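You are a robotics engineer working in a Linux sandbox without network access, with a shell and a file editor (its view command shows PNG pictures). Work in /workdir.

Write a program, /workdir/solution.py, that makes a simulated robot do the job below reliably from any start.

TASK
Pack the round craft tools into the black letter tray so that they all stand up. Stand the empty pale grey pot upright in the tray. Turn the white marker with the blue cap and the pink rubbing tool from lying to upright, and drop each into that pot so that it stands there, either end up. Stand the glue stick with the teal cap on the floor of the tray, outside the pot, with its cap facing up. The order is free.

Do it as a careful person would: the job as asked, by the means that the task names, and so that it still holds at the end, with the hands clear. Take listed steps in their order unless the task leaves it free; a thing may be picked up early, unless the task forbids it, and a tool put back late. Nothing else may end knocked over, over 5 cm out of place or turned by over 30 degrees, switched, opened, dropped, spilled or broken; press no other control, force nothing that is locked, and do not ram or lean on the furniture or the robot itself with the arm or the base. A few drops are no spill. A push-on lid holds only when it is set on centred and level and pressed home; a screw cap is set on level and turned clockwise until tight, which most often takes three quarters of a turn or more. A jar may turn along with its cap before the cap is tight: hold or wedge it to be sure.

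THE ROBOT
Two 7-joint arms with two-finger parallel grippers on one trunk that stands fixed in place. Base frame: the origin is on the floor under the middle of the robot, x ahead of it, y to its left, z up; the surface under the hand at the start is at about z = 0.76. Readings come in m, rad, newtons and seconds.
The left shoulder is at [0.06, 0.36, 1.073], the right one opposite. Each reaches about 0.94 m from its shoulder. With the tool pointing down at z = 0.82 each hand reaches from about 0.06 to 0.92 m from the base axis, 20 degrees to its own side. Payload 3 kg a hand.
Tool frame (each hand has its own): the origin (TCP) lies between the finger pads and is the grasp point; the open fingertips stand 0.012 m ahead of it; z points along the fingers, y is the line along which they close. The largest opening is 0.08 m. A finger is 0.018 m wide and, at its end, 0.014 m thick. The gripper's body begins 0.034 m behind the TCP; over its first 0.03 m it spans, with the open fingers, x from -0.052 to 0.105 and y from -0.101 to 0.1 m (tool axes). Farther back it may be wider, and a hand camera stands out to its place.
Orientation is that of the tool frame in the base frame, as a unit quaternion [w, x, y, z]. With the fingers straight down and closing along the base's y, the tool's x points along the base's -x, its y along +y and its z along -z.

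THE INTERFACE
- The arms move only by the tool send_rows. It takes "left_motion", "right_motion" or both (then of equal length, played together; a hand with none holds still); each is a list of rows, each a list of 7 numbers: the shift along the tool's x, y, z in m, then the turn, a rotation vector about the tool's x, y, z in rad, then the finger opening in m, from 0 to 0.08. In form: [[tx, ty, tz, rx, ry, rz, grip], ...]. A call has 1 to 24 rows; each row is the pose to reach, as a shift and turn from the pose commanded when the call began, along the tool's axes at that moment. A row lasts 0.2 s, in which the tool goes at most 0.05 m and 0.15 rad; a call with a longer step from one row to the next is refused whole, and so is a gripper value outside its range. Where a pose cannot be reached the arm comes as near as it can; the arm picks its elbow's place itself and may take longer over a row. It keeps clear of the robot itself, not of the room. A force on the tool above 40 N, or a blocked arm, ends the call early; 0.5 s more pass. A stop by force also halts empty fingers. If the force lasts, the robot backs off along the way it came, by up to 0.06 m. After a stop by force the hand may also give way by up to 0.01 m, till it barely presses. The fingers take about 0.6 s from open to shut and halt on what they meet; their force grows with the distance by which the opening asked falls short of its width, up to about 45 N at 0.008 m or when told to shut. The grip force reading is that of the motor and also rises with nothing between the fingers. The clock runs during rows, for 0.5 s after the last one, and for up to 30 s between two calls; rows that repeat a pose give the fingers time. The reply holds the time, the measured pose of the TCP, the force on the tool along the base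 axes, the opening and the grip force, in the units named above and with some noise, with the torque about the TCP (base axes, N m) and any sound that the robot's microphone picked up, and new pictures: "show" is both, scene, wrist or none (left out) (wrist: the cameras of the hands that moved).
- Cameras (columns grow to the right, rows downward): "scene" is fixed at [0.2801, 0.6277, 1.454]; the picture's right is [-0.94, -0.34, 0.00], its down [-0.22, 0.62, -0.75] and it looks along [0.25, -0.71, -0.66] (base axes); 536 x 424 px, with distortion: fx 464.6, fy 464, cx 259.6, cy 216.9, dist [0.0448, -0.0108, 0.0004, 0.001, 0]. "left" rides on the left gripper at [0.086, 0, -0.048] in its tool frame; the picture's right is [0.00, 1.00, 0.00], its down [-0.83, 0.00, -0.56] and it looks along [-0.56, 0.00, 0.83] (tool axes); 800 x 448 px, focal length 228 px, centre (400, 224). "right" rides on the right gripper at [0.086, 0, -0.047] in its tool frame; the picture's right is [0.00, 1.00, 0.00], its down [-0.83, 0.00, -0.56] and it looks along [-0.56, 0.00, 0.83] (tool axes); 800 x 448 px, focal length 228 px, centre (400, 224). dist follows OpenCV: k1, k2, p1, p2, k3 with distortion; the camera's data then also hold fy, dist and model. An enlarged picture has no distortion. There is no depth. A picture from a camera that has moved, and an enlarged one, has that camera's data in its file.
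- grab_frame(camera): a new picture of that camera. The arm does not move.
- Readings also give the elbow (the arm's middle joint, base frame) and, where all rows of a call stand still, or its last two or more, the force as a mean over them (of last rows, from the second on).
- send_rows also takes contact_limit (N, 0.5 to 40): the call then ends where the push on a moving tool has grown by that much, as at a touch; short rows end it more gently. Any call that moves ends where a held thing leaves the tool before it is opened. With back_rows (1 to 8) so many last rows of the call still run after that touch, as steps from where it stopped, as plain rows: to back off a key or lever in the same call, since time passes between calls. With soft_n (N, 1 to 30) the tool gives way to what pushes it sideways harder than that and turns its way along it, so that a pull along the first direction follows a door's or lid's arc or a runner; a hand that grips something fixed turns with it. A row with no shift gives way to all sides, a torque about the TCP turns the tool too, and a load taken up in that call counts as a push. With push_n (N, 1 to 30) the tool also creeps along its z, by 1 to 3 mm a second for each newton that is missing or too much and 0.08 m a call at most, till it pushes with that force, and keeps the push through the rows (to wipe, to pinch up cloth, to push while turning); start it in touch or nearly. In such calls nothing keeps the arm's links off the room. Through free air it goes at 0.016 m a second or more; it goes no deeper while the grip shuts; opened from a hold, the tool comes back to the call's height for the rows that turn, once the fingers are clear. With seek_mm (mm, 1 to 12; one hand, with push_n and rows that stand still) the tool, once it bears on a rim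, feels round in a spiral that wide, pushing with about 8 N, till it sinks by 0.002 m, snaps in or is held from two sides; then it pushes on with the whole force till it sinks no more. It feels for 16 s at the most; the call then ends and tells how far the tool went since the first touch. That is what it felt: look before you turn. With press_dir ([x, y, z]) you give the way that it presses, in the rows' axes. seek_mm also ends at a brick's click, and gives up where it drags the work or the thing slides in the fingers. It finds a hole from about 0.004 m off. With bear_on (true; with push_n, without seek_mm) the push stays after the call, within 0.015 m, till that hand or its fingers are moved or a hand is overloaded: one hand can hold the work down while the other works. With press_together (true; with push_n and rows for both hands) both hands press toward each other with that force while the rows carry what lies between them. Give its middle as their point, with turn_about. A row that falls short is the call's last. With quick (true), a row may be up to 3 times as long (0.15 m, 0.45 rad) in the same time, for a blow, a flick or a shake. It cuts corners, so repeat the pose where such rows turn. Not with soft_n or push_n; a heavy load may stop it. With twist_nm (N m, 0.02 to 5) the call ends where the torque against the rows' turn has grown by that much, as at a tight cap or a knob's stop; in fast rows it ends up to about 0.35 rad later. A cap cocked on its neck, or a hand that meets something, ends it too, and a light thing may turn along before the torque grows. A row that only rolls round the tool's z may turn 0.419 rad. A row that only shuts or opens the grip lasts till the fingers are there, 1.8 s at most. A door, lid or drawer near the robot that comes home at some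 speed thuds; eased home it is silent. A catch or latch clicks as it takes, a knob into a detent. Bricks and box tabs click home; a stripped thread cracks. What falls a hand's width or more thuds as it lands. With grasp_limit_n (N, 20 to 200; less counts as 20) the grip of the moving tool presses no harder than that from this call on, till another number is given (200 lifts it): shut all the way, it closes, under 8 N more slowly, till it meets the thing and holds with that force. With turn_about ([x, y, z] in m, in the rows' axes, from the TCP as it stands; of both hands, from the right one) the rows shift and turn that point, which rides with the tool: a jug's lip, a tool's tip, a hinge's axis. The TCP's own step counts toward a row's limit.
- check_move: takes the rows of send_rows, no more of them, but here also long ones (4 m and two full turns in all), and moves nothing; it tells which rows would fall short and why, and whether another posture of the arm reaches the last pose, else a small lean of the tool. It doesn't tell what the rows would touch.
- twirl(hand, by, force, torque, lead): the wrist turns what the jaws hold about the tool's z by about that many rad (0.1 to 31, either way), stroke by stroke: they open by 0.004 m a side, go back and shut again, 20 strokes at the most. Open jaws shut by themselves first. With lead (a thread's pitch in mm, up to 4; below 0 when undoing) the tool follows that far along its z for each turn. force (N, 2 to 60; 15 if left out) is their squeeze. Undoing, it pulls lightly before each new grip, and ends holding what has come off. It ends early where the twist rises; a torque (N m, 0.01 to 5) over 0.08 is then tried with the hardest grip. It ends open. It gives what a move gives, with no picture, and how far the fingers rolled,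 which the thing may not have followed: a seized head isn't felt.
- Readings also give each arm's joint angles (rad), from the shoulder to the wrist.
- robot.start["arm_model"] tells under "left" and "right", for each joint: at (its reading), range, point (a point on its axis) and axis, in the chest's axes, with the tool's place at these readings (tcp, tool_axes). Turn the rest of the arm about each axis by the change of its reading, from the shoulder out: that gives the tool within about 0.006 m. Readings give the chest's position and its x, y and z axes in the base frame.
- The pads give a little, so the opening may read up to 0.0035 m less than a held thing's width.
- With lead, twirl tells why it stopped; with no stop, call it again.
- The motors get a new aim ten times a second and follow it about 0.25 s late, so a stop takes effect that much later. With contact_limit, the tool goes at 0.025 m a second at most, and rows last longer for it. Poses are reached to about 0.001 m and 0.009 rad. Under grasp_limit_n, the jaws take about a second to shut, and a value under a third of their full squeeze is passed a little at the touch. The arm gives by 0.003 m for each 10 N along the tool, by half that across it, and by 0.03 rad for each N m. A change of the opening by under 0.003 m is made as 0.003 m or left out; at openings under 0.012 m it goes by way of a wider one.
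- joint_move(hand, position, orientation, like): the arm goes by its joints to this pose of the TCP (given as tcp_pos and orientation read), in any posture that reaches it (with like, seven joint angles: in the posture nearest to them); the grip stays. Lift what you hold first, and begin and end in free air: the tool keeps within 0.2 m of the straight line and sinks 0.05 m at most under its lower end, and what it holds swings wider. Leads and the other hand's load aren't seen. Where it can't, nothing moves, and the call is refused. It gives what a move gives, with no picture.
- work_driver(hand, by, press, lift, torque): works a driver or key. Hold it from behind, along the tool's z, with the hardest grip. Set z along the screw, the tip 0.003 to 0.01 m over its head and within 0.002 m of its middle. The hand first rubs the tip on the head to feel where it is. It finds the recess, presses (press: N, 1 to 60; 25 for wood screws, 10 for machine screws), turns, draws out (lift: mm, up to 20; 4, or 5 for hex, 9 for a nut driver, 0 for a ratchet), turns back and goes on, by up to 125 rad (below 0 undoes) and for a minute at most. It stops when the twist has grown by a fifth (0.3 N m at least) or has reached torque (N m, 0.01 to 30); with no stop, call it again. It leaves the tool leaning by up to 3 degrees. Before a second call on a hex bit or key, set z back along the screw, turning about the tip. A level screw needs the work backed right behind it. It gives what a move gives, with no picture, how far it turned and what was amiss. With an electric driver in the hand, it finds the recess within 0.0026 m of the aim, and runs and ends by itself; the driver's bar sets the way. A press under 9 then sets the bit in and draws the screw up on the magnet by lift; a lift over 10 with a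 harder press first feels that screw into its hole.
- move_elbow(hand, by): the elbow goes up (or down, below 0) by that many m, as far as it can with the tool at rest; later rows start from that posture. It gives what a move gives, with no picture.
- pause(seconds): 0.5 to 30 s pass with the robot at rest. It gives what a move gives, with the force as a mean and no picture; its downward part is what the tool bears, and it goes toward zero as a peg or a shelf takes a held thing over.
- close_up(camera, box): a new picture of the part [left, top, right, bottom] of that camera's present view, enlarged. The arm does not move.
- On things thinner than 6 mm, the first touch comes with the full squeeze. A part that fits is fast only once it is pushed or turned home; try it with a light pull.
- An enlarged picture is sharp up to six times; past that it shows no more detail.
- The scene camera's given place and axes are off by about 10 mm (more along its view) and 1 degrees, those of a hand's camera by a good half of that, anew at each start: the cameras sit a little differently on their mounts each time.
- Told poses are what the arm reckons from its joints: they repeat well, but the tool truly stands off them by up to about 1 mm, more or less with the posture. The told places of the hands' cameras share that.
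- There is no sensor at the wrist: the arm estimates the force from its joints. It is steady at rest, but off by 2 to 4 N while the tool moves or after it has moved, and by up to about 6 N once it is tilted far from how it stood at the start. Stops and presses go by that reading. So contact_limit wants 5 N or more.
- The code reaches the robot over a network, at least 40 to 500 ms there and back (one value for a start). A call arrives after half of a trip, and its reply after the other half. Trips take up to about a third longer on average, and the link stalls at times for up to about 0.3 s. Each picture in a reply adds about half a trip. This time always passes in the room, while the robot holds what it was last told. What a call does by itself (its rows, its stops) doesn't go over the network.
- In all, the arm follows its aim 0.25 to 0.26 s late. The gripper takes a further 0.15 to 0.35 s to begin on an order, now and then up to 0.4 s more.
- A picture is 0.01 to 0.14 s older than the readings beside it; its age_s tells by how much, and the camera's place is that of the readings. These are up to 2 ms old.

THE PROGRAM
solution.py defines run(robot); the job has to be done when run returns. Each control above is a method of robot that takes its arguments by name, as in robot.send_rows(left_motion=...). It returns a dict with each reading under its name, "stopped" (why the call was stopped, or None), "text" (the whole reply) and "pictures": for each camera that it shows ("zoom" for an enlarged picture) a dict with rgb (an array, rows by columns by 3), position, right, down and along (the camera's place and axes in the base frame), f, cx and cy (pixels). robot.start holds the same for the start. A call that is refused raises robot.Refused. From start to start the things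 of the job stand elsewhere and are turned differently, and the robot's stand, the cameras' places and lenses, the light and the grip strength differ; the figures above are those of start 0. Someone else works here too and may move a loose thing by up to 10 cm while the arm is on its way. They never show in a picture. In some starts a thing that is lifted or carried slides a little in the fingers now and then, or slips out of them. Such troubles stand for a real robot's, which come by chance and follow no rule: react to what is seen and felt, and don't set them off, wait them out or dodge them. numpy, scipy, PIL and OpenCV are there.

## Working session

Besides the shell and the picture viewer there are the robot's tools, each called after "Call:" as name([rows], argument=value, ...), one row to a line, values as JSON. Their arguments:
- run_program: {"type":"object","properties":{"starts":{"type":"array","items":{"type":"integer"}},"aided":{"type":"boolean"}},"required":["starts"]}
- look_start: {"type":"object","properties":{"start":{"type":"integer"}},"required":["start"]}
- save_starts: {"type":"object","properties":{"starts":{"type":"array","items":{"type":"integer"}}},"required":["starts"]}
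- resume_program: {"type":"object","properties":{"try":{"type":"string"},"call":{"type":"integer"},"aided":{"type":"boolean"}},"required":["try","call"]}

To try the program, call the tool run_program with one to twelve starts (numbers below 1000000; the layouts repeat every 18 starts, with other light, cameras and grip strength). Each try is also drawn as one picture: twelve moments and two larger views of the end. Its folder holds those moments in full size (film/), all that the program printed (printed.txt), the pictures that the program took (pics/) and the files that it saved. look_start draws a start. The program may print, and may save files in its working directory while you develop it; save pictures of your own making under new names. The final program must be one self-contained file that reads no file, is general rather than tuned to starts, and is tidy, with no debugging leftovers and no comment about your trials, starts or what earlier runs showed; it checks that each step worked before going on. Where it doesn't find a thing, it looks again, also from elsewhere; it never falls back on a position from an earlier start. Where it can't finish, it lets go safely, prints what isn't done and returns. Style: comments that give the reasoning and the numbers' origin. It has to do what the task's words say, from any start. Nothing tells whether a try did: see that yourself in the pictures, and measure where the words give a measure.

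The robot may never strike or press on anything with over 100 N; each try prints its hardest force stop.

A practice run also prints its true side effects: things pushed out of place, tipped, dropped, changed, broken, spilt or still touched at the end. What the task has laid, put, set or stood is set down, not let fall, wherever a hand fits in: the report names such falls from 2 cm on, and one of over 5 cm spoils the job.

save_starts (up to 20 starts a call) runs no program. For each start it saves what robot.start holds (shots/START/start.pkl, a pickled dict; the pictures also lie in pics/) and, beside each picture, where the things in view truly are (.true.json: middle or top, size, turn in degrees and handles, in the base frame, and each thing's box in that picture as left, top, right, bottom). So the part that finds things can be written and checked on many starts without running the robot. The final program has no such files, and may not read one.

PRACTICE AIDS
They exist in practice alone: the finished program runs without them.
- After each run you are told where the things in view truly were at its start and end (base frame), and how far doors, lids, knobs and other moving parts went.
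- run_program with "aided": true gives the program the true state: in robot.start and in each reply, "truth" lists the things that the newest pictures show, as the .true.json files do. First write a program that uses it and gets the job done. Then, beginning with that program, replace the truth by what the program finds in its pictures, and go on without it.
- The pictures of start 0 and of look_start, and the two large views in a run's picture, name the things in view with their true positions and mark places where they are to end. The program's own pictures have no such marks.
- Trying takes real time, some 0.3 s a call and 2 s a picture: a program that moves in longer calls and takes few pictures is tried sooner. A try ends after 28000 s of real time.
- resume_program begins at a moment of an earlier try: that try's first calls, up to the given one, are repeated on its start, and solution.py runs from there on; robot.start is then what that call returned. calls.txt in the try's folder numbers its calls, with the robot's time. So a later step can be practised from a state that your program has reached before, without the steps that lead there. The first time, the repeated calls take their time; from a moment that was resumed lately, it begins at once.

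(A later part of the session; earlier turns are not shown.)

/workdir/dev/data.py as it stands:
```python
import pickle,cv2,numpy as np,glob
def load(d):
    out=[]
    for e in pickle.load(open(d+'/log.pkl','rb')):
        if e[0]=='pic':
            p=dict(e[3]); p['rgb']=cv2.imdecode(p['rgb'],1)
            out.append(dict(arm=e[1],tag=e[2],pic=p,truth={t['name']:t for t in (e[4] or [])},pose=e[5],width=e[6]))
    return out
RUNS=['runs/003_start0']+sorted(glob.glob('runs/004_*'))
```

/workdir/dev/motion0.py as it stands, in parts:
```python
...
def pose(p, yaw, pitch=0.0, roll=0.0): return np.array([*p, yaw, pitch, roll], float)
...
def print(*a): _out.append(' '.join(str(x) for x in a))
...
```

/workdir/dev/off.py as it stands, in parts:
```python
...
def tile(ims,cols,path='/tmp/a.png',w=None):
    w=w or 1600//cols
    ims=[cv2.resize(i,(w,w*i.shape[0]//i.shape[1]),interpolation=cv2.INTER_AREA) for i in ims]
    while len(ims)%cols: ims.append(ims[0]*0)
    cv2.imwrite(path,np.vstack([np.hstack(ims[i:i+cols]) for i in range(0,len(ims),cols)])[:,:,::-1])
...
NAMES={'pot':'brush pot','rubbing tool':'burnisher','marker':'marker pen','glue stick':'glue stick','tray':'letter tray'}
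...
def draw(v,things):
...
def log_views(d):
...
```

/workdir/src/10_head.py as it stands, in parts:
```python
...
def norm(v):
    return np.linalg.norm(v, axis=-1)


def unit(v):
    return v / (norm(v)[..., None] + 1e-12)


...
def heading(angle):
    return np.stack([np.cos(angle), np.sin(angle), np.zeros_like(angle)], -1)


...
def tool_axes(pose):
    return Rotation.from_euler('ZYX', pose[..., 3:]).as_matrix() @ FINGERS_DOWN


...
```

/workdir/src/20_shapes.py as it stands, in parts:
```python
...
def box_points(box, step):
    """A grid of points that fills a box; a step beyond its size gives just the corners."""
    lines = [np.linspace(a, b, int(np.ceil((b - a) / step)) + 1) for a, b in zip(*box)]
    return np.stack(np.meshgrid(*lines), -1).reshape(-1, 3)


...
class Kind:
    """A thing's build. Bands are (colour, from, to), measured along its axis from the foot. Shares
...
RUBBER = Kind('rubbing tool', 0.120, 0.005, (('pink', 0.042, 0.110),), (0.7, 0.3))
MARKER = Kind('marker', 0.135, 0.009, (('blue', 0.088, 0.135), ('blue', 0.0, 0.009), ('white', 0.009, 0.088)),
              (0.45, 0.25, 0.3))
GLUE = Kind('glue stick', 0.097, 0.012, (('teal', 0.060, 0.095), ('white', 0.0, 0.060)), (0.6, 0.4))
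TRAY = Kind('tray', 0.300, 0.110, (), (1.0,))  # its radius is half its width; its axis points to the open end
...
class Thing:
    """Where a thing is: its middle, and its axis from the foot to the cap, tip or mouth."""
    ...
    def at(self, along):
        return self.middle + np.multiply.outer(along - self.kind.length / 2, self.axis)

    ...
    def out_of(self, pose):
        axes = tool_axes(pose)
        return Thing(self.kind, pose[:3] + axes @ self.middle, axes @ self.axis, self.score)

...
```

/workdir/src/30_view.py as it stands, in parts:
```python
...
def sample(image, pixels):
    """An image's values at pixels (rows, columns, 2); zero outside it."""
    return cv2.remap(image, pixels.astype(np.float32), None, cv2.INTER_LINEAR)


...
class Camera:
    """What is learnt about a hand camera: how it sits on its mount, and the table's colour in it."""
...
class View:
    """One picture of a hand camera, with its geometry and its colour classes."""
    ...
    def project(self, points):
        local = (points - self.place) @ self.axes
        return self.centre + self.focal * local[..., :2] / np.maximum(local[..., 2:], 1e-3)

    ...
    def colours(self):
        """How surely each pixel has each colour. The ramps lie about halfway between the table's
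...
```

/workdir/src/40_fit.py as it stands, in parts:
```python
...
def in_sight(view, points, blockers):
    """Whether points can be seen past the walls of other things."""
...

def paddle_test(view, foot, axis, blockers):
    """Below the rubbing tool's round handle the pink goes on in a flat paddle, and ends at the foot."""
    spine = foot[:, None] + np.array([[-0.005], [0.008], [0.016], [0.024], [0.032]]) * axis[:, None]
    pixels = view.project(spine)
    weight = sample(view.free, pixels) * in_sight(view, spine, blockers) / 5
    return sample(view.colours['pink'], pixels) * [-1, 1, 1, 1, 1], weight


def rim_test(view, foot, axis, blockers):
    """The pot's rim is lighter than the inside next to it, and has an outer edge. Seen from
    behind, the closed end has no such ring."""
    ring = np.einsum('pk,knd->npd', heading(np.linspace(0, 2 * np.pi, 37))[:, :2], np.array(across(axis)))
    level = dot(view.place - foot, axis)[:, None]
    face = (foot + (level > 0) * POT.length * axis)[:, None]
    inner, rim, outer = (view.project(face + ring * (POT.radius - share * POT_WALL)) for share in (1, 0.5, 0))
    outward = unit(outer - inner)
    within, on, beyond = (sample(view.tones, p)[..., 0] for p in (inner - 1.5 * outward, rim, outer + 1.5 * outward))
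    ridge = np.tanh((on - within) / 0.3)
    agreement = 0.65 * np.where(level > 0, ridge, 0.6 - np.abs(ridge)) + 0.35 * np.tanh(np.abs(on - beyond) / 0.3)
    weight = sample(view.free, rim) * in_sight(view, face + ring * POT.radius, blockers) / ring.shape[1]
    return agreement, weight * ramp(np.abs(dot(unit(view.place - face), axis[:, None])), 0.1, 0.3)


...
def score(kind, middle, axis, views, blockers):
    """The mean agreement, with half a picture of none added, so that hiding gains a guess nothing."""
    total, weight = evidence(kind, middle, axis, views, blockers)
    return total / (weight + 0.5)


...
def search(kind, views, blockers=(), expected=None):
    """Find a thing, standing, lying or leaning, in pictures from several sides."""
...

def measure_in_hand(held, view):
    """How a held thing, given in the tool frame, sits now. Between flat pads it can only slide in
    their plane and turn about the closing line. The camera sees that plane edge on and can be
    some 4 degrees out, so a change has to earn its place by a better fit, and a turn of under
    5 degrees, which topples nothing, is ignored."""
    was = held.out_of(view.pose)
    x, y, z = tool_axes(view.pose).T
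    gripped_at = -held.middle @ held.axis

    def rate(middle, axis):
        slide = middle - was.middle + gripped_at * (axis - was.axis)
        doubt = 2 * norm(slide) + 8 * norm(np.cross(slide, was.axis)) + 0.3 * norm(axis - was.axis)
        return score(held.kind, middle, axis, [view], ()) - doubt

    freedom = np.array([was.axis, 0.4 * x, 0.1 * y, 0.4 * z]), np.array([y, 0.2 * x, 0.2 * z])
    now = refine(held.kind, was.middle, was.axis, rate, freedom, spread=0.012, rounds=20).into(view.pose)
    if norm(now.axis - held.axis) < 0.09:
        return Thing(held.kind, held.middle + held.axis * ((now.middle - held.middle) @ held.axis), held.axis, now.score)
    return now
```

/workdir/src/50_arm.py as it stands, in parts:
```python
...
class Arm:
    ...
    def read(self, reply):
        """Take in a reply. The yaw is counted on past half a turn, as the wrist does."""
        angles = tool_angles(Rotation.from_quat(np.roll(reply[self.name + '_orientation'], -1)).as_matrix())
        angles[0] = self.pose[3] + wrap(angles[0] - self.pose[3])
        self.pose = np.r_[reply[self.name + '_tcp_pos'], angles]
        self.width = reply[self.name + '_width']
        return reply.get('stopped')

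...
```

View /tmp/a.png

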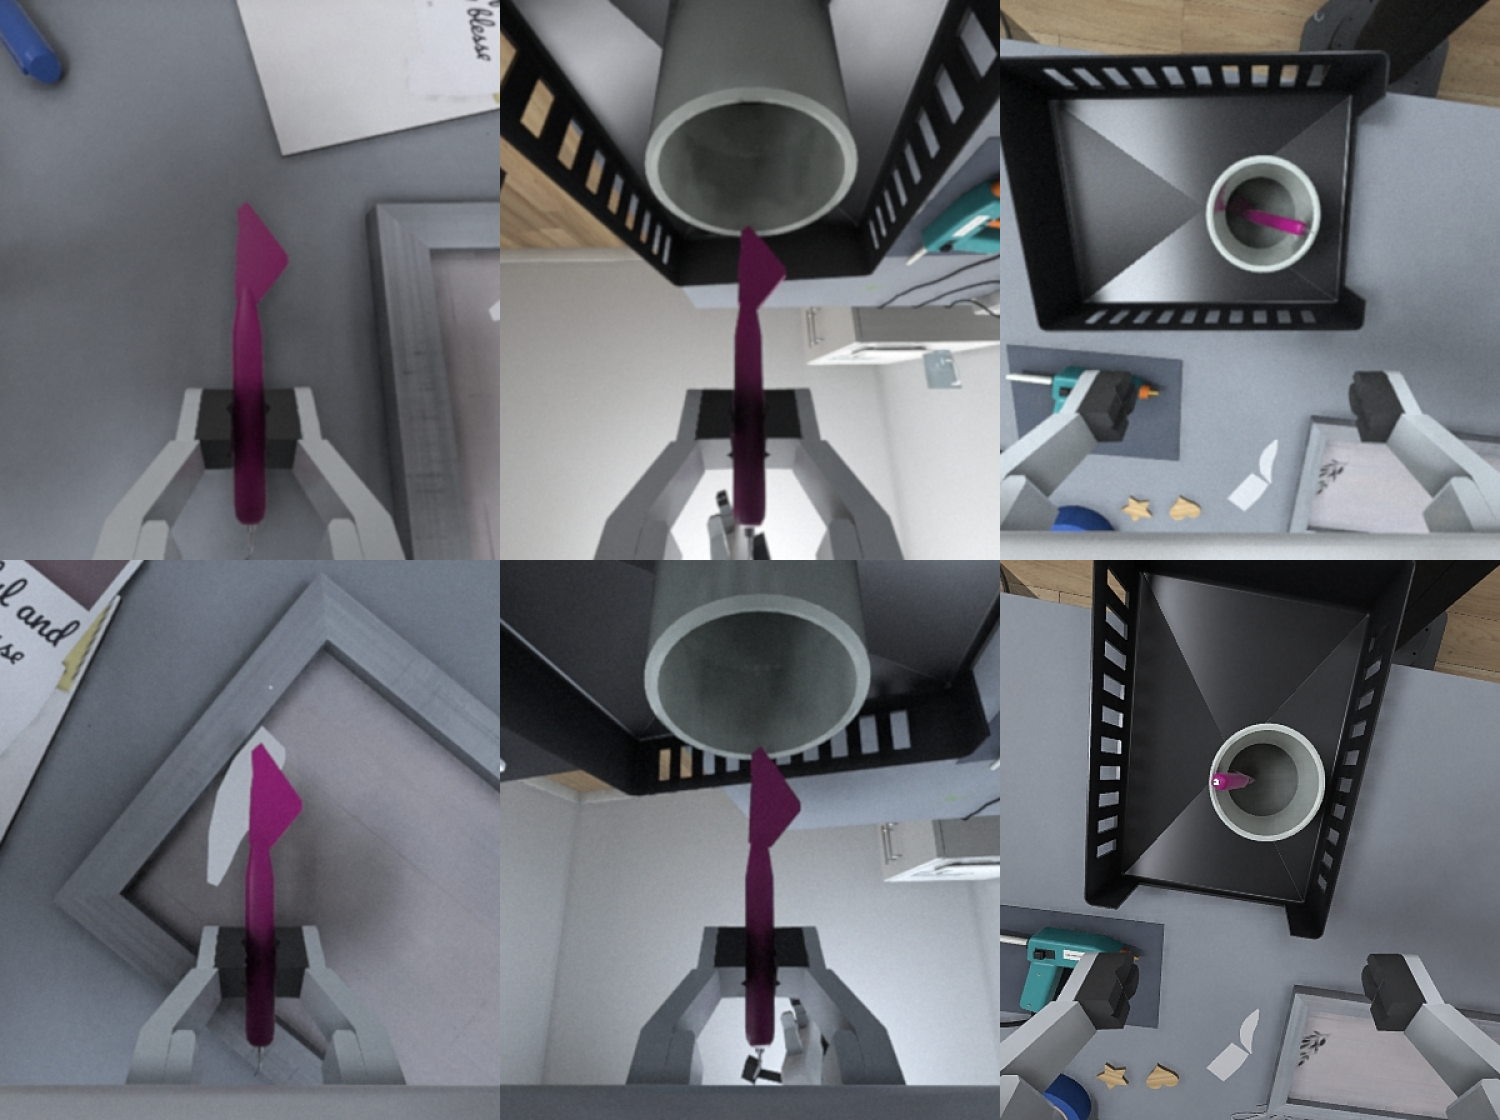

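```bash
cd /workdir && cat > dev/inhand_test.py <<'E'
"""in-hand measure: perturb the prior about the true pose, see what comes back"""
exec(open('dev/off.py').read())
import os
K={k.name:k for k in (RUBBER,MARKER,GLUE)}
if not os.path.exists('/tmp/held.pkl') or len(sys.argv)>1:
    H=[]
    for d in sorted(glob.glob('runs/00[6-9]*')+glob.glob('runs/01*')):
        if not os.path.exists(d+'/log.pkl'): continue
        for i,v in enumerate(log_views(d)):
            if v.tag in ('','deliver') and v.width>0.008 and v.truth:
                k=RUBBER if v.width<.012 else MARKER if v.width<.02 else GLUE
                if NAMES[k.name] in v.truth: H.append((d,i,k.name,v.__dict__|{'camera':v.camera.__dict__}))
    pickle.dump(H,open('/tmp/held.pkl','wb'))
H=pickle.load(open('/tmp/held.pkl','rb'))
R={}
for d,i,kn,D in H:
    v=View.__new__(View); v.__dict__.update(D); v.camera=Camera(); v.camera.__dict__.update(D['camera']); k=K[kn]
    tr=v.truth[NAMES[kn]]; A=tool_axes(v.pose); m=(np.array(tr['centre'])-v.pose[:3])@A; m[1]=0
    # true slope from the truth tilt
    el=np.radians(tr['tilt'] if k is not GLUE else 90-tr['tilt']); pitch=v.pose[4]
    if abs(pitch)<0.1: slope=0.0
    else:
        if el<0.3: el=np.arcsin(np.clip((np.diff(tr['foot_top_z'])[0]-2*k.radius)/k.length,0,1))*(-1 if (k is RUBBER) else 1)*(k is not GLUE)+(k is GLUE)*el
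        slope=np.pi/2-pitch-el
    ax=-np.array([np.sin(slope),0,np.cos(slope)])
    best=max([Thing(k,m,s*ax) for s in (1,-1)],key=lambda t:score(k,t.out_of(v.pose).middle,t.out_of(v.pose).axis,[v],())[0])
    for turn,slide in [(0,0),(10,0),(-10,0),(0,.007),(20,0),(8,.005)]:
        Q=Rotation.from_rotvec([0,np.radians(turn),0])
        prior=Thing(k,Q.apply(best.middle+slide*ax),Q.apply(best.axis))
        r=measure_in_hand(prior,v)
        s=np.sign(best.axis@ax)
        ang=np.degrees(np.arctan2(-s*r.axis[0],-s*r.axis[2])-slope)
        R.setdefault((kn,slope==0,turn,slide),[]).append((ang,1000*norm(r.ends-best.ends)[0 if s>0 else 1]))
for key,v in R.items():
    v=np.array(v); print(key,len(v),'ang mean %.1f rms %.1f max %.1f | foot mm rms %.1f max %.1f'%(v[:,0].mean(),np.sqrt((v[:,0]**2).mean()),np.abs(v[:,0]).max(),np.sqrt((v[:,1]**2).mean()),v[:,1].max()))
E
time python dev/inhand_test.py x
```

```text
('rubbing tool', np.False_, 0, 0) 9 ang mean 0.0 rms 0.0 max 0.0 | foot mm rms 1.8 max 4.9
('rubbing tool', np.False_, 10, 0) 9 ang mean 10.0 rms 10.0 max 10.0 | foot mm rms 14.0 max 15.5
('rubbing tool', np.False_, -10, 0) 9 ang mean -10.0 rms 10.0 max 10.0 | foot mm rms 15.2 max 18.2
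('rubbing tool', np.False_, 0, 0.007) 9 ang mean 0.0 rms 0.0 max 0.0 | foot mm rms 1.8 max 3.5
('rubbing tool', np.False_, 20, 0) 9 ang mean 18.7 rms 18.9 max 20.0 | foot mm rms 25.7 max 28.0
('rubbing tool', np.False_, 8, 0.005) 9 ang mean 8.0 rms 8.0 max 8.0 | foot mm rms 11.4 max 13.4
('marker', np.False_, 0, 0) 14 ang mean 0.0 rms 0.0 max 0.0 | foot mm rms 1.1 max 1.7
('marker', np.False_, 10, 0) 14 ang mean 8.7 rms 9.3 max 10.0 | foot mm rms 18.4 max 20.3
('marker', np.False_, -10, 0) 14 ang mean -4.1 rms 5.6 max 10.0 | foot mm rms 12.0 max 24.8
('marker', np.False_, 0, 0.007) 14 ang mean 0.0 rms 0.0 max 0.0 | foot mm rms 1.0 max 1.7
('marker', np.False_, 20, 0) 14 ang mean 15.9 rms 17.2 max 20.0 | foot mm rms 33.7 max 39.7
('marker', np.False_, 8, 0.005) 14 ang mean 6.4 rms 7.1 max 8.0 | foot mm rms 14.1 max 16.2
('glue stick', True, 0, 0) 7 ang mean 0.0 rms 0.0 max 0.0 | foot mm rms 2.4 max 3.6
('glue stick', True, 10, 0) 7 ang mean 7.8 rms 8.6 max 10.0 | foot mm rms 12.4 max 14.7
('glue stick', True, -10, 0) 7 ang mean -8.7 rms 9.3 max 10.0 | foot mm rms 14.1 max 15.7
('glue stick', True, 0, 0.007) 7 ang mean 0.0 rms 0.0 max 0.0 | foot mm rms 2.4 max 3.7
('glue stick', True, 20, 0) 7 ang mean 15.4 rms 17.0 max 20.0 | foot mm rms 24.2 max 28.5
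('glue stick', True, 8, 0.005) 7 ang mean 8.0 rms 8.0 max 8.0 | foot mm rms 11.6 max 12.0
('glue stick', np.False_, 0, 0) 12 ang mean 0.0 rms 0.0 max 0.0 | foot mm rms 1.1 max 2.6
('glue stick', np.False_, 10, 0) 12 ang mean 4.2 rms 5.5 max 10.0 | foot mm rms 8.0 max 15.2
('glue stick', np.False_, -10, 0) 12 ang mean -5.6 rms 7.7 max 13.7 | foot mm rms 11.5 max 21.2
('glue stick', np.False_, 0, 0.007) 12 ang mean 0.0 rms 0.0 max 0.0 | foot mm rms 1.6 max 3.8
('glue stick', np.False_, 20, 0) 12 ang mean 8.3 rms 10.4 max 20.0 | foot mm rms 14.1 max 28.6
('glue stick', np.False_, 8, 0.005) 12 ang mean 5.9 rms 6.6 max 8.0 | foot mm rms 9.7 max 12.3
real	0m20.765s
user	0m20.678s
sys	0m0.223s
```

```bash
cd /workdir && python - <<'E'
import re
s=open('src/40_fit.py').read()
i=s.index('def measure_in_hand')
s=s[:i]+'''def measure_in_hand(held, view):
    """How a held thing, given in the tool frame, sits now. Between flat pads it can only slide
    along itself and turn about the closing line, so all of that is tried, coarsely and then finely."""
    axes, best = tool_axes(view.pose), np.zeros(3)
    for span in np.array([(0.8, 0.024, 0.0), (0.12, 0.005, 0.002), (0.03, 0.001, 0.0007)]):
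        tries = best + span * box_points([(-1, -1, -0.1), (1, 1, 0.1)], 0.1) * [1, 1, 10]
        turn = Rotation.from_rotvec(tries[:, :1] * [0, 1, 0])
        axis, middle = turn.apply(held.axis), turn.apply(held.middle + tries[:, 1:2] * held.axis) + tries[:, 2:] * [0, 1, 0]
        value = score(held.kind, view.pose[:3] + middle @ axes.T, axis @ axes.T, [view], ())
        i = (value - np.abs(tries) @ [DOUBT, 1.0, 1.0]).argmax()
        best = tries[i]
    return Thing(held.kind, middle[i], axis[i], value[i])
DOUBT=0.03
'''
open('src/40_fit.py','w').write(s)
E
sed -i 's/for turn,slide in \[.*\]:/for turn,slide in [(0,0),(10,0),(-20,.005)]:/' dev/inhand_test.py; time python dev/inhand_test.py
```

```text
('rubbing tool', np.False_, 0, 0) 9 ang mean -4.3 rms 7.8 max 16.3 | foot mm rms 14.1 max 30.7
('rubbing tool', np.False_, 10, 0) 9 ang mean -0.3 rms 8.6 max 16.3 | foot mm rms 14.4 max 30.8
('rubbing tool', np.False_, -20, 0.005) 9 ang mean -5.4 rms 12.1 max 21.9 | foot mm rms 19.8 max 33.9
('marker', np.False_, 0, 0) 14 ang mean 0.4 rms 2.5 max 5.5 | foot mm rms 5.3 max 11.6
('marker', np.False_, 10, 0) 14 ang mean 0.3 rms 2.5 max 5.5 | foot mm rms 5.3 max 11.5
('marker', np.False_, -20, 0.005) 14 ang mean -0.1 rms 2.3 max 5.6 | foot mm rms 5.0 max 11.7
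('glue stick', True, 0, 0) 7 ang mean -2.8 rms 4.4 max 8.1 | foot mm rms 7.3 max 13.5
('glue stick', True, 10, 0) 7 ang mean -1.5 rms 3.3 max 8.2 | foot mm rms 5.4 max 11.9
('glue stick', True, -20, 0.005) 7 ang mean -3.1 rms 4.9 max 9.8 | foot mm rms 7.8 max 15.5
('glue stick', np.False_, 0, 0) 12 ang mean 0.4 rms 1.8 max 4.4 | foot mm rms 3.0 max 6.3
('glue stick', np.False_, 10, 0) 12 ang mean 0.6 rms 2.1 max 5.0 | foot mm rms 3.4 max 8.0
('glue stick', np.False_, -20, 0.005) 12 ang mean -1.0 rms 4.1 max 13.4 | foot mm rms 6.2 max 19.6
real	0m10.322s
user	0m10.133s
sys	0m0.375s
```

```bash
cd /workdir && cat >> dev/inhand_test.py <<'E'
E
python - <<'E'
s=open('/workdir/dev/inhand_test.py').read()
s=s.replace("R={}\n","R={}; ims=[]\n").replace("    for turn,slide in","    if k is RUBBER and os.environ.get('P'):\n        b=best.out_of(v.pose); ss=np.r_[np.arange(-.006,.012,.002),np.arange(.102,.119,.002)]; print((sample(v.colours['pink'],v.project(b.at(ss)[None]))[0]*9).round().astype(int))\n    for turn,slide in")
s=s.replace("        R.setdefault","        if turn==0 and abs(ang)>3.5 and k is not RUBBER: print(d,i,kn,round(ang,1)); ims.append(draw(v,[r.out_of(v.pose)])[100:,260:540])\n        R.setdefault")
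s+="if ims: tile(ims[:10],5,w=320)\n"
open('/workdir/dev/inhand_test.py','w').write(s)
E
P=1 python dev/inhand_test.py | grep -v "ang mean"
```

```text
[0 0 0 0 9 9 9 9 9 9 9 9 9 9 6 0 0 0]
[0 0 0 1 9 9 9 9 9 9 9 9 9 4 0 0 0 0]
runs/006_start18 50 glue stick -8.1
[0 0 0 0 0 2 9 9 9 9 9 9 9 9 9 9 9 1]
[0 0 0 1 9 9 9 9 9 9 9 9 9 9 0 0 0 0]
runs/006_start20 31 marker 3.9
[0 0 0 0 0 9 9 9 9 9 9 9 9 9 9 9 0 0]
[0 0 0 0 4 9 9 9 9 9 9 9 9 9 0 0 0 0]
[0 0 0 0 3 9 9 9 9 7 7 8 7 0 0 0 0 0]
runs/006_start25 59 glue stick -8.1
runs/006_start25 72 glue stick -4.4
runs/006_start25 131 glue stick 3.7
[0 0 0 0 0 9 9 9 9 9 9 9 9 9 9 0 0 0]
[0 0 0 0 4 9 9 9 9 9 9 9 8 0 0 0 0 0]
runs/006_start27 47 marker 5.5
```

View /tmp/a.png

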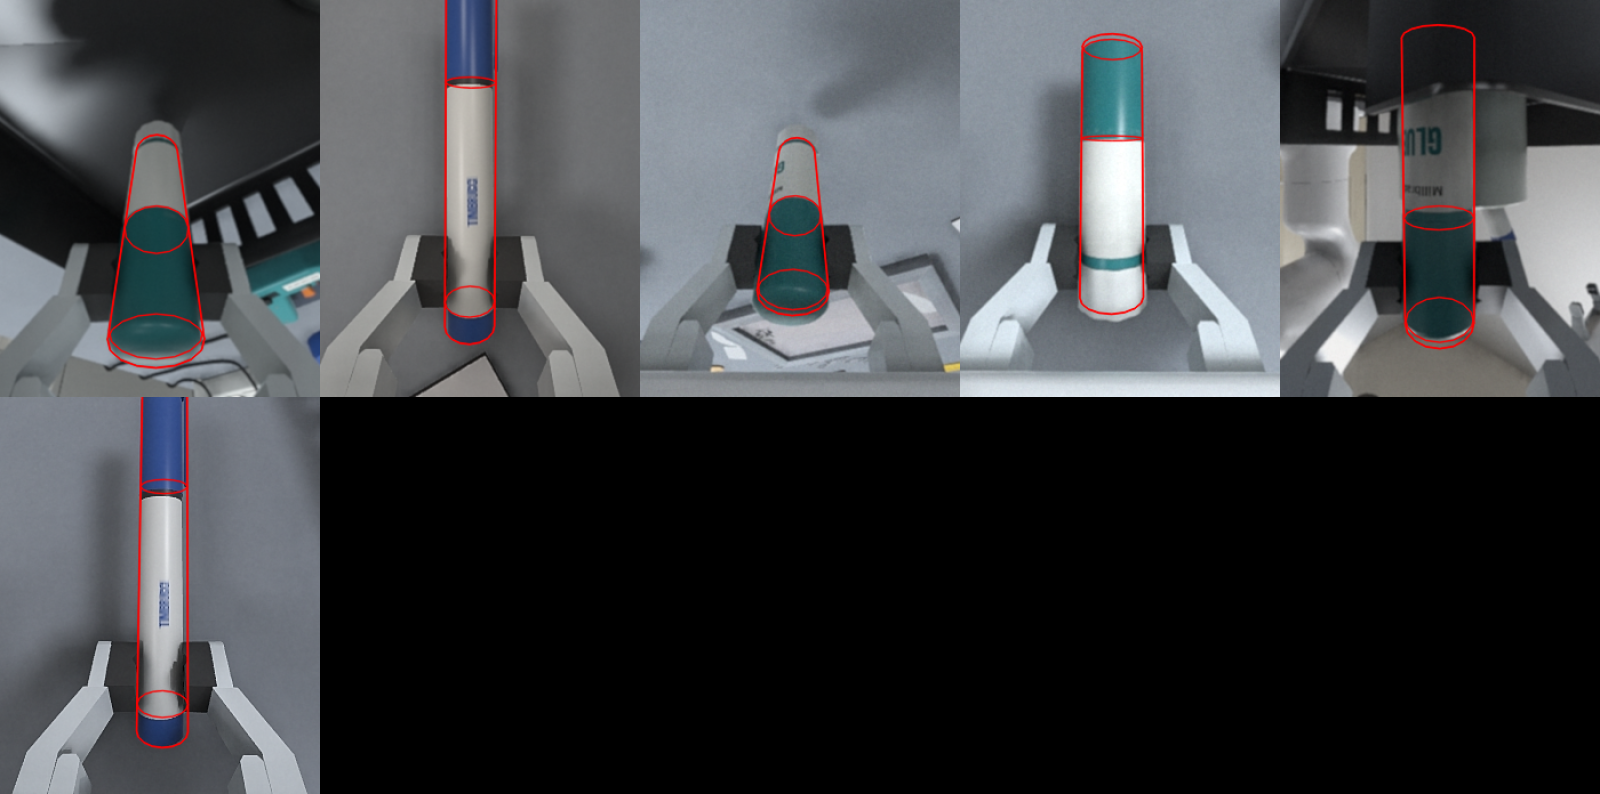

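```bash
cd /workdir && python - <<'E'
s=open('/workdir/dev/inhand_test.py').read()
s=s.replace("    for turn,slide in","    if k is GLUE and os.environ.get('G'):\n        b=best.out_of(v.pose); ss=np.arange(.012,.028,.001); P=b.at(ss); rad=v.place-b.middle; rad=unit(rad-(rad@b.axis)*b.axis); print((sample(v.colours['teal'],v.project((P+.012*rad)[None]))[0]*9).round().astype(int))\n    for turn,slide in")
open('/workdir/dev/inhand_test.py','w').write(s)
E
G=1 python dev/inhand_test.py | grep "^\[" | sed -n '1~2p'
```

```text
[0 0 0 0 0 0 0 1 0 0 0 0 0 0 0 0]
[0 0 2 9 8 0 0 0 0 0 0 0 0 0 0 0]
[0 0 0 0 0 0 0 0 0 0 0 0 0 0 0 0]
[0 0 0 0 9 9 9 1 0 0 0 0 0 0 0 0]
[0 0 0 0 0 0 9 9 8 0 0 0 0 0 0 0]
[0 0 0 0 0 9 9 9 1 0 0 0 0 0 0 0]
[0 0 0 0 5 9 9 8 0 0 0 0 0 0 0 0]
[0 0 0 0 0 7 9 9 4 0 0 0 0 0 0 0]
[0 0 0 0 0 0 0 0 0 0 0 0 0 0 0 0]
[0 0 0 0 0 4 9 7 2 0 0 0 0 0 0 0]
```

```bash
cd /workdir && python - <<'E'
s=open('src/20_shapes.py').read()
s=s.replace("""GLUE = Kind('glue stick', 0.097, 0.012, (('teal', 0.060, 0.095), ('white', 0.0, 0.060)), (0.6, 0.4))""","""GLUE = Kind('glue stick', 0.097, 0.012, (('teal', 0.060, 0.095), ('white', 0.0195, 0.060), ('white', 0.0, 0.016)),
            (0.6, 0.25, 0.15))""")
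open('src/20_shapes.py','w').write(s)
s=open('src/40_fit.py').read()
a=s.index('def paddle_test'); b=s.index('def rim_test')
s=s[:a]+'''def paddle_test(view, foot, axis, blockers):
    """Below the rubbing tool's round handle the pink goes on in a flat paddle. Pairs of probes along
    the axis fix where it ends, there and at the top."""
    inside, outside = np.array([(0.0035, -0.0005), (0.009, -0.004), (0.025, -0.008), (0.1075, 0.1125)]).T
    inside, outside = (foot[:, None] + along[:, None] * axis[:, None] for along in (inside, outside))
    on, off = view.project(inside), view.project(outside)
    weight = sample(view.free, on) * sample(view.free, off) * in_sight(view, inside, blockers) / on.shape[1]
    return sample(view.colours['pink'], on) - sample(view.colours['pink'], off), weight


'''+s[b:]
s=s.replace("def measure_in_hand(held, view):","def measure_in_hand(held, view, blockers=()):").replace("axis @ axes.T, [view], ())","axis @ axes.T, [view], blockers)")
open('src/40_fit.py','w').write(s)
E
for D in 0.03 0.1; do sed -i "s/^DOUBT=.*/DOUBT=$D/" src/40_fit.py; python dev/inhand_test.py; done
```

```text
runs/006_start20 31 marker 3.9
runs/006_start25 131 glue stick 5.9
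runs/006_start27 47 marker 5.5
('rubbing tool', np.False_, 0, 0) 9 ang mean -0.1 rms 4.6 max 9.9 | foot mm rms 7.0 max 14.2
('rubbing tool', np.False_, 10, 0) 9 ang mean 2.5 rms 6.5 max 14.2 | foot mm rms 9.3 max 19.6
('rubbing tool', np.False_, -20, 0.005) 9 ang mean -0.5 rms 5.1 max 9.7 | foot mm rms 7.7 max 14.1
('marker', np.False_, 0, 0) 14 ang mean 0.4 rms 2.5 max 5.5 | foot mm rms 5.3 max 11.6
('marker', np.False_, 10, 0) 14 ang mean 0.3 rms 2.5 max 5.5 | foot mm rms 5.3 max 11.5
('marker', np.False_, -20, 0.005) 14 ang mean -0.1 rms 2.3 max 5.6 | foot mm rms 5.0 max 11.7
('glue stick', True, 0, 0) 7 ang mean -0.7 rms 1.1 max 1.9 | foot mm rms 3.0 max 3.7
('glue stick', True, 10, 0) 7 ang mean -0.3 rms 1.6 max 3.0 | foot mm rms 3.4 max 5.4
('glue stick', True, -20, 0.005) 7 ang mean -0.8 rms 1.2 max 2.0 | foot mm rms 3.1 max 3.7
('glue stick', np.False_, 0, 0) 12 ang mean 0.9 rms 2.1 max 5.9 | foot mm rms 3.4 max 9.3
('glue stick', np.False_, 10, 0) 12 ang mean 1.3 rms 3.1 max 9.8 | foot mm rms 4.7 max 14.4
('glue stick', np.False_, -20, 0.005) 12 ang mean -0.6 rms 3.8 max 12.3 | foot mm rms 5.7 max 18.1
runs/006_start20 31 marker 3.7
runs/006_start25 131 glue stick 5.9
('rubbing tool', np.False_, 0, 0) 9 ang mean -0.7 rms 2.9 max 5.2 | foot mm rms 4.7 max 8.3
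('rubbing tool', np.False_, 10, 0) 9 ang mean 2.9 rms 6.4 max 14.2 | foot mm rms 9.1 max 19.6
('rubbing tool', np.False_, -20, 0.005) 9 ang mean -4.8 rms 6.7 max 15.9 | foot mm rms 11.9 max 30.2
('marker', np.False_, 0, 0) 14 ang mean 0.2 rms 2.1 max 3.7 | foot mm rms 4.6 max 7.6
('marker', np.False_, 10, 0) 14 ang mean 0.8 rms 2.7 max 5.5 | foot mm rms 5.6 max 11.5
('marker', np.False_, -20, 0.005) 14 ang mean -0.3 rms 2.0 max 3.1 | foot mm rms 4.4 max 7.0
('glue stick', True, 0, 0) 7 ang mean -0.4 rms 0.8 max 1.9 | foot mm rms 2.9 max 3.7
('glue stick', True, 10, 0) 7 ang mean 0.7 rms 1.9 max 3.7 | foot mm rms 3.7 max 6.2
('glue stick', True, -20, 0.005) 7 ang mean -2.3 rms 4.0 max 10.1 | foot mm rms 6.8 max 16.2
('glue stick', np.False_, 0, 0) 12 ang mean 0.8 rms 2.0 max 5.9 | foot mm rms 3.3 max 9.3
('glue stick', np.False_, 10, 0) 12 ang mean 1.4 rms 3.1 max 10.0 | foot mm rms 4.8 max 14.7
('glue stick', np.False_, -20, 0.005) 12 ang mean -0.8 rms 4.1 max 13.5 | foot mm rms 6.1 max 19.8
```

```bash
cd /workdir && python - <<'E'
s=open('src/40_fit.py').read()
i=s.index('def measure_in_hand')
s=s[:i]+'''def measure_in_hand(held, view, blockers=()):
    """How a held thing, given in the tool frame, sits now. Between flat pads it can only turn about
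    the closing line and slide along itself, so all of that is tried, coarsely and then finely. The
    camera sees the turn edge on and can be some 4 degrees out, so a change has to earn its place by
    a better fit, and a turn of under 5 degrees, which topples nothing, is taken for none."""
    axes, best = tool_axes(view.pose), np.zeros(3)
    grid = np.array(list(product(np.linspace(-1, 1, 21), np.linspace(-1, 1, 21), (-1, 0, 1))))
    for span in [(0.8, 0.024, 0.0), (0.12, 0.005, 0.0015), (0.03, 0.001, 0.0007)]:
        turn, slide, aside = np.unique(best + grid * span, axis=0).T[..., None]
        turn *= np.abs(turn) > 0.09
        rotation = Rotation.from_rotvec(turn * [0, 1, 0])
        axis, middle = rotation.apply(held.axis), rotation.apply(held.middle + slide * held.axis)
        value = score(held.kind, view.pose[:3] + (middle + aside * [0, 1, 0]) @ axes.T, axis @ axes.T, [view], blockers)
        i = (value - (0.015 * (turn != 0) + 0.05 * np.abs(turn) + np.abs(slide))[:, 0]).argmax()
        best = np.r_[turn[i], slide[i], aside[i]]
    return Thing(held.kind, middle[i], axis[i], value[i])
'''
open('src/40_fit.py','w').write(s)
E
python dev/inhand_test.py | sed 's/np.False_/L/'; grep -h -E "search pot|inhand.*pot" runs/006*/out.txt | sed 's/  */ /g' | awk '{for(i=1;i<=NF;i++) if($i=="sc" && $(i+1)<0.52) print}' | cut -c1-150
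```

```text
('rubbing tool', L, 0, 0) 9 ang mean -0.6 rms 1.8 max 5.3 | foot mm rms 2.6 max 7.2
('rubbing tool', L, 10, 0) 9 ang mean 2.9 rms 6.2 max 10.0 | foot mm rms 8.9 max 14.5
('rubbing tool', L, -20, 0.005) 9 ang mean -2.3 rms 8.3 max 20.0 | foot mm rms 12.6 max 30.6
('marker', L, 0, 0) 14 ang mean 0.0 rms 0.0 max 0.0 | foot mm rms 1.0 max 1.8
('marker', L, 10, 0) 14 ang mean -0.8 rms 1.7 max 2.7 | foot mm rms 3.6 max 5.4
('marker', L, -20, 0.005) 14 ang mean -0.8 rms 1.7 max 2.7 | foot mm rms 3.6 max 5.5
('glue stick', True, 0, 0) 7 ang mean 0.0 rms 0.0 max 0.0 | foot mm rms 2.5 max 3.7
('glue stick', True, 10, 0) 7 ang mean 2.1 rms 4.4 max 10.0 | foot mm rms 6.6 max 14.1
('glue stick', True, -20, 0.005) 7 ang mean -0.8 rms 1.1 max 2.0 | foot mm rms 3.0 max 3.7
('glue stick', L, 0, 0) 12 ang mean 0.0 rms 0.0 max 0.0 | foot mm rms 1.2 max 2.6
('glue stick', L, 10, 0) 12 ang mean 1.3 rms 3.1 max 10.0 | foot mm rms 4.7 max 14.7
('glue stick', L, -20, 0.005) 12 ang mean -0.6 rms 3.7 max 12.1 | foot mm rms 5.5 max 17.6
 72.5 #13 inhand d [0. 0. 0.] 0.0 pot [ 0.56 -0.008 0.836] tilt 0 yaw 0 sc 0.32 ERR [ 1 0 -1] tilt 0 z [0.789, 0.884]
 76.3 #14 inhand d [0. 0. 0.] 0.0 pot [ 0.51 -0.244 0.837] tilt 0 yaw 180 sc 0.37 ERR [ 0 1 -2] tilt 0 z [0.791, 0.886]
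 72.6 #13 inhand d [ 0. 0. -0.] 0.0 pot [ 0.527 -0.001 0.837] tilt 0 yaw 0 sc 0.43 ERR [1 1 0] tilt 0 z [0.789, 0.885]
 76.1 #14 inhand d [0. 0. 1.] 0.0 pot [ 0.505 -0.21 0.881] tilt 0 yaw 45 sc 0.41 ERR [ 0 1 -1] tilt 1 z [0.834, 0.93]
 73.1 #13 inhand d [0. 0. 2.] 0.0 pot [ 0.449 -0.089 0.836] tilt 0 yaw 133 sc 0.34 ERR [-1 0 -1] tilt 0 z [0.79, 0.885]
 76.8 #14 inhand d [ 0. 0. -0.] 0.0 pot [ 0.466 -0.3 0.839] tilt 0 yaw 86 sc 0.42 ERR [-1 -1 -1] tilt 0 z [0.792, 0.888]
 356.3 #63 search pot [ 0.463 -0.3 0.812] tilt 0 yaw 0 sc 0.49 ERR [-3 -1 1] tilt 0 z [0.764, 0.859] seen 1
 105.7 #19 inhand d [0. 0. 1.] 0.0 pot [ 0.432 -0.146 0.837] tilt 0 yaw 128 sc 0.41 ERR [-1 -2 -1] tilt 0 z [0.79, 0.886]
 109.0 #20 inhand d [0. 0. 0.] 0.0 pot [ 0.465 -0.285 0.881] tilt 0 yaw 15 sc 0.43 ERR [-1 -1 -1] tilt 0 z [0.835, 0.93]
```

```bash
cd /workdir && cat > /tmp/a.py <<'E'
exec(open('dev/off.py').read())
ims=[]
for d in ['006_start18','006_start20','006_start25']:
    V=log_views('runs/'+d)
    for v in (V[6],V[19]):
        t=v.truth['burnisher']; c=v.project(np.array(t['centre'])).astype(int)
        im=v.rgb.copy()
        for s in (.082,.1): cv2.circle(im,tuple(v.project(np.array(t['centre'])+(s-.06)*heading(np.radians(t['yaw']))).round().astype(int)),1,(0,255,0),-1)
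        ims.append(cv2.getRectSubPix(im,(200,200),(float(c[0]),float(c[1]))))
tile(ims,6,w=260)
E
python /tmp/a.py
```

```text
(no output)
```

View /tmp/a.png

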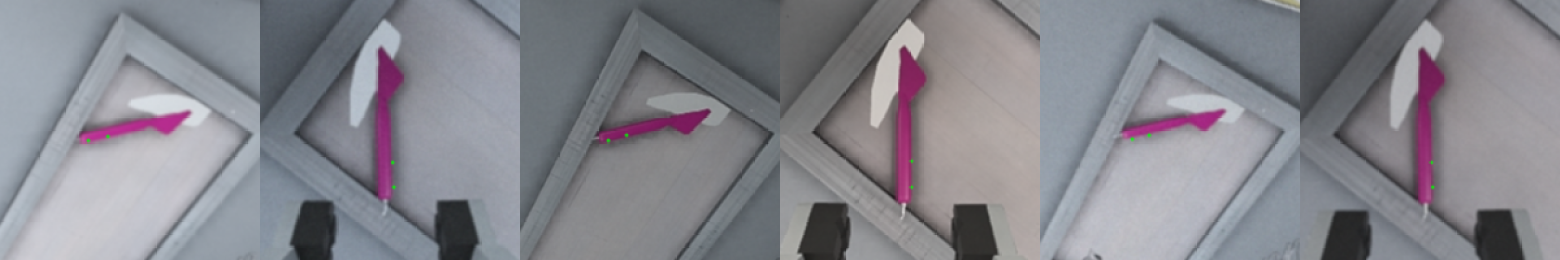

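```bash
cd /workdir && cat > dev/brief.py <<'E'
"""print the notable lines of out.txt"""
import sys,re
for d in sys.argv[1:]:
    print('==',d); last=None
    for l in open(d+'/out.txt'):
        l=re.sub(r' +',' ',l.rstrip()).replace('[ ','[').replace(' ]',']').replace('array','').replace('0.','.')
        m=re.search(r'sc ([-\d.]+) ERR \[([^\]]*)\]',l)
        if m:
            e=max(abs(int(x)) for x in m.group(2).split()); sc=float(m.group(1))
            if e<(8 if ' rub ' in l else 5) and sc>(0.42 if 'search' in l else 0.29) and not re.search(r'inhand d \[[^\]]*\] \.(0[1-9]|[1-9])',l): continue
        elif (m:=re.search(r'sc ([-\d.]+)',l)):
            if float(m.group(1))>(0.42 if 'search' in l else 0.29) and not re.search(r'inhand d \[[^\]]*\] \.(0[1-9]|[1-9])',l): continue
        if re.search(r'cal True| carry |target \[\. \. \.\] \[\.[4-9]|lower True -?[0-3]?\.| grip .0(0[4-69]|1[0,5-9]|2[234])',l): continue
        if 'STOP' in l and 'force on the tool' in l and re.search(r"'step': .0015",l): continue
        if 'left the tool' in l: l=l.split('STOP')[0]+'SLIP'
        if 'DELIVER' in l and last and ('SLIP' in last or 'DELIVER' in last) and 'False' in l: continue
        if 'done:' in l: print('   ',l.split('done:')[1].replace("'",''),end='\n') if False else None; continue
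        l=re.sub(r' [\d.]+ s ',' ',l) if 'CHOOSE' in l else l
        last=l; print(l[:170])
E
python dev/brief.py runs/006_start27 | cut -c1-140
```

```text
== runs/006_start27
 36.4 CHOOSE pot ('right', ([.429, -.088, .84 , .873, . , .]), .03, .0)
 66.8 #11 track pot [.396 -.064 .806] tilt 0 yaw 0 sc .08 ERR [-36 79 -1] tilt 0 z [.76, .855]
 66.8 PICK FAILED
 81.5 CHOOSE pot ('right', ([.463, -.121, .842, -.873, . , .]), .03, .0)
 13.4 CHOOSE rubbing tool ('left', ([.75 , .018, .781, -2.459, .596, .]), .034, .05)
 187.6 CHOOSE marker ('right', ([.493, .023, .775, -.346, .633, .]), .042, .05)
 21.9 SLIP
 217.5 STOP fell short short by [-.007 -.02 -. -.097 -.016 -.002] {} [1.6, -.5, .4] [.712, 1.093, .061, .517, .044, 2.244, .152]
 217.5 swing stop fell short [.527 .1 .967 .721 .733 .]
 223.5 CHOOSE marker ('right', ([.5 , .003, .774, -.061, .643, .]), .042, .05)
 253.5 STOP fell short short by [-. -. -.001 -.014 -.001 .009] {'step': .035} [-1.7, 2.3, 1.3] [.34, -.195, -.398, 2.492, .695, 1.19, -2.25]
 253.5 DELIVER final False
 259.5 #46 inhand d [-3. 1. 8.] .12 mar [.487 -.072 .792] tilt 97 yaw -15 sc .42 ERR [1 0 -2] tilt 6 z [.778, .81]
 267.4 DELIVER aside True
 277.2 STOP fell short short by [-.016 -.01 . .259 .003 .009] {} [.5, .3, .4] [.668, 1.117, .079, .478, -.197, 2.283, -.195]
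 277.2 swing stop fell short [.582 .031 .966 .6 .744 .]
 283.2 CHOOSE marker ('right', ([.441, -.059, .774, 2.877, .646, -.]), .042, .05)
 306.0 SLIP
 314.9 STOP fell short short by [-.018 -.007 -. .239 -.014 -.008] {} [1.5, .2, .4] [.628, 1.143, .159, .435, -.284, 2.299, -.201]
 314.9 swing stop fell short [.596 .014 .966 .599 .757 .]
 321.0 CHOOSE marker ('right', ([.437, -.061, .774, 2.883, .64 , -.]), .042, .05)
 341.9 SLIP
 351.0 STOP fell short short by [-.014 -.009 .001 .209 -.014 .003] {} [1.5, .3, .3] [.627, 1.119, .154, .476, -.237, 2.285, -.15]
 351.0 swing stop fell short [.586 .022 .966 .601 .752 .]
 358.5 CHOOSE marker ('right', ([.436, -.061, .774, 2.888, .645, .]), .042, .05)
 41.0 #74 search rub [.471 -.319 .825] tilt 7 yaw 129 sc .54 ERR [5 -8 -1] tilt 94 z [.765, .888] seen 4
 41.0 CHOOSE rubbing tool ('right', ([.47 , -.317, .846, 2.876, -.689, .101]), .034, .3)
 423.2 #75 track rub [.476 -.316 .825] tilt 7 yaw 156 sc .22 ERR [10 -5 -1] tilt 94 z [.765, .888]
 423.2 PICK FAILED
 437.1 #79 search rub [.469 -.313 .834] tilt 176 yaw -16 sc .47 ERR [3 -2 8] tilt 94 z [.765, .888] seen 4
 451.3 FIND pot True
 451.3 CHOOSE glue stick ('right', ([.368, .125, .841, -. , . , .]), .048, .0)
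```

```bash
cd /workdir && sed -i "s/.replace('0.','.')/; l=re.sub(r'(?<![0-9])0\\\\.','.',l)/" dev/brief.py && grep -h -B3 "left the tool" runs/006*/out.txt | sed 's/  */ /g' | grep -E "grip|left the|carry" | cut -c1-150 | sed 's/STOP.*short by/SLIP/'
```

```text
 116.6 grip 0.0101 None
 118.0 carry 34 top 0.961 goal [ 0.464 -0.305 0.862 -1.571 -0.75 0. ]
 120.8 SLIP [ 0.176 0.243 -0.138 -0.6 1.336 0.004] {'step': 0.035} [0.
 340.1 grip 0.0239 None
 341.5 carry 32 top 0.928 goal [ 0.505 -0.415 0.847 -0.524 0. 0. ]
 345.4 SLIP [ 0.107 0.248 -0.001 -0.002 0.004 -0.001] {'step': 0.035} 
 502.1 grip 0.0239 None
 503.5 carry 33 top 0.876 goal [ 0.513 -0.232 0.847 -2.356 -0.925 0. ]
 507.9 SLIP [-0.055 0.085 -0.024 0.948 0.988 -0.001] {'step': 0.035} [
 592.8 grip 0.0239 None
 594.1 SLIP [-0.001 -0. -0. 0. 0. 0. ] {'step': 0.01} [-3.0, 1.7, -1.6
 671.1 grip 0.0239 None
 672.5 carry 32 top 0.882 goal [ 0.512 -0.233 0.847 -2.356 -0.925 0. ]
 674.6 SLIP [-0.025 0.143 -0.067 2.024 1.543 0.001] {'step': 0.035} [1
 206.9 grip 0.0161 None
 208.4 carry 32 top 1.011 goal [ 0.462 -0.272 0.889 1.833 -0.75 0. ]
 210.9 SLIP [ 0.032 0.264 -0.205 -1.636 1.379 -0.006] {'step': 0.035} 
 304.3 grip 0.0161 None
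 306.0 SLIP [-0. -0. 0. 0.001 0.002 0.002] {'step': 0.01} [-1.0, 1.1, 
 340.6 grip 0.0161 None
 341.9 SLIP [ 0. -0. -0.001 0. 0. 0. ] {'step': 0.01} [-0.6, 0.4, -2.4
```

```bash
cd /workdir && grep -n -E "^ *[0-9]+.* (30[3-7]|34[0-2])\.[0-9]" runs/006_start27/calls.txt | cut -c1-260 | head -12; cat > /tmp/a.py <<'E'
exec(open('dev/off.py').read())
ims=[]
for d in ['006_start27','006_start25']:
    V=log_views('runs/'+d)
    for i,v in enumerate(V[:-1]):
        if v.tag=='pick' and V[i+1].tag!='pick' and v.pose[3]>2.7:
            t=v.truth.get('marker pen' if '27' in d else 'glue stick'); print(d,i,V[i+1].tag,v.pose,t['centre'],t['yaw'],t['tilt'])
            ims.append(v.rgb[100:,260:540])
tile(ims,5,w=280)
E
python /tmp/a.py
```

```text
174:174 304.3 s send_rows
175:175 306.0 s send_rows
176:176 307.3 s send_rows
197:197 340.6 s send_rows
198:198 341.9 s send_rows
006_start27 54 inspect [ 0.441 -0.058  0.78   2.88   0.648 -0.006] [0.484, -0.07, 0.769] -15.0 0
006_start27 61 inspect [ 0.438 -0.061  0.78   2.896  0.638  0.006] [0.481, -0.071, 0.769] -14.0 0
006_start27 68  [ 0.437 -0.06   0.779  2.891  0.639  0.008] [0.48, -0.072, 0.769] -14.0 0
006_start27 75 inspect [ 0.47  -0.317  0.956  2.881 -0.692  0.101] [0.455, -0.268, 0.835] -59.0 74
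006_start25 105 inspect [ 0.422 -0.057  0.783  2.887  0.602 -0.001] [0.454, -0.065, 0.772] -105.0 90
006_start25 112  [ 0.422 -0.058  0.783  2.906  0.602  0.005] [0.455, -0.066, 0.773] -104.0 90
```

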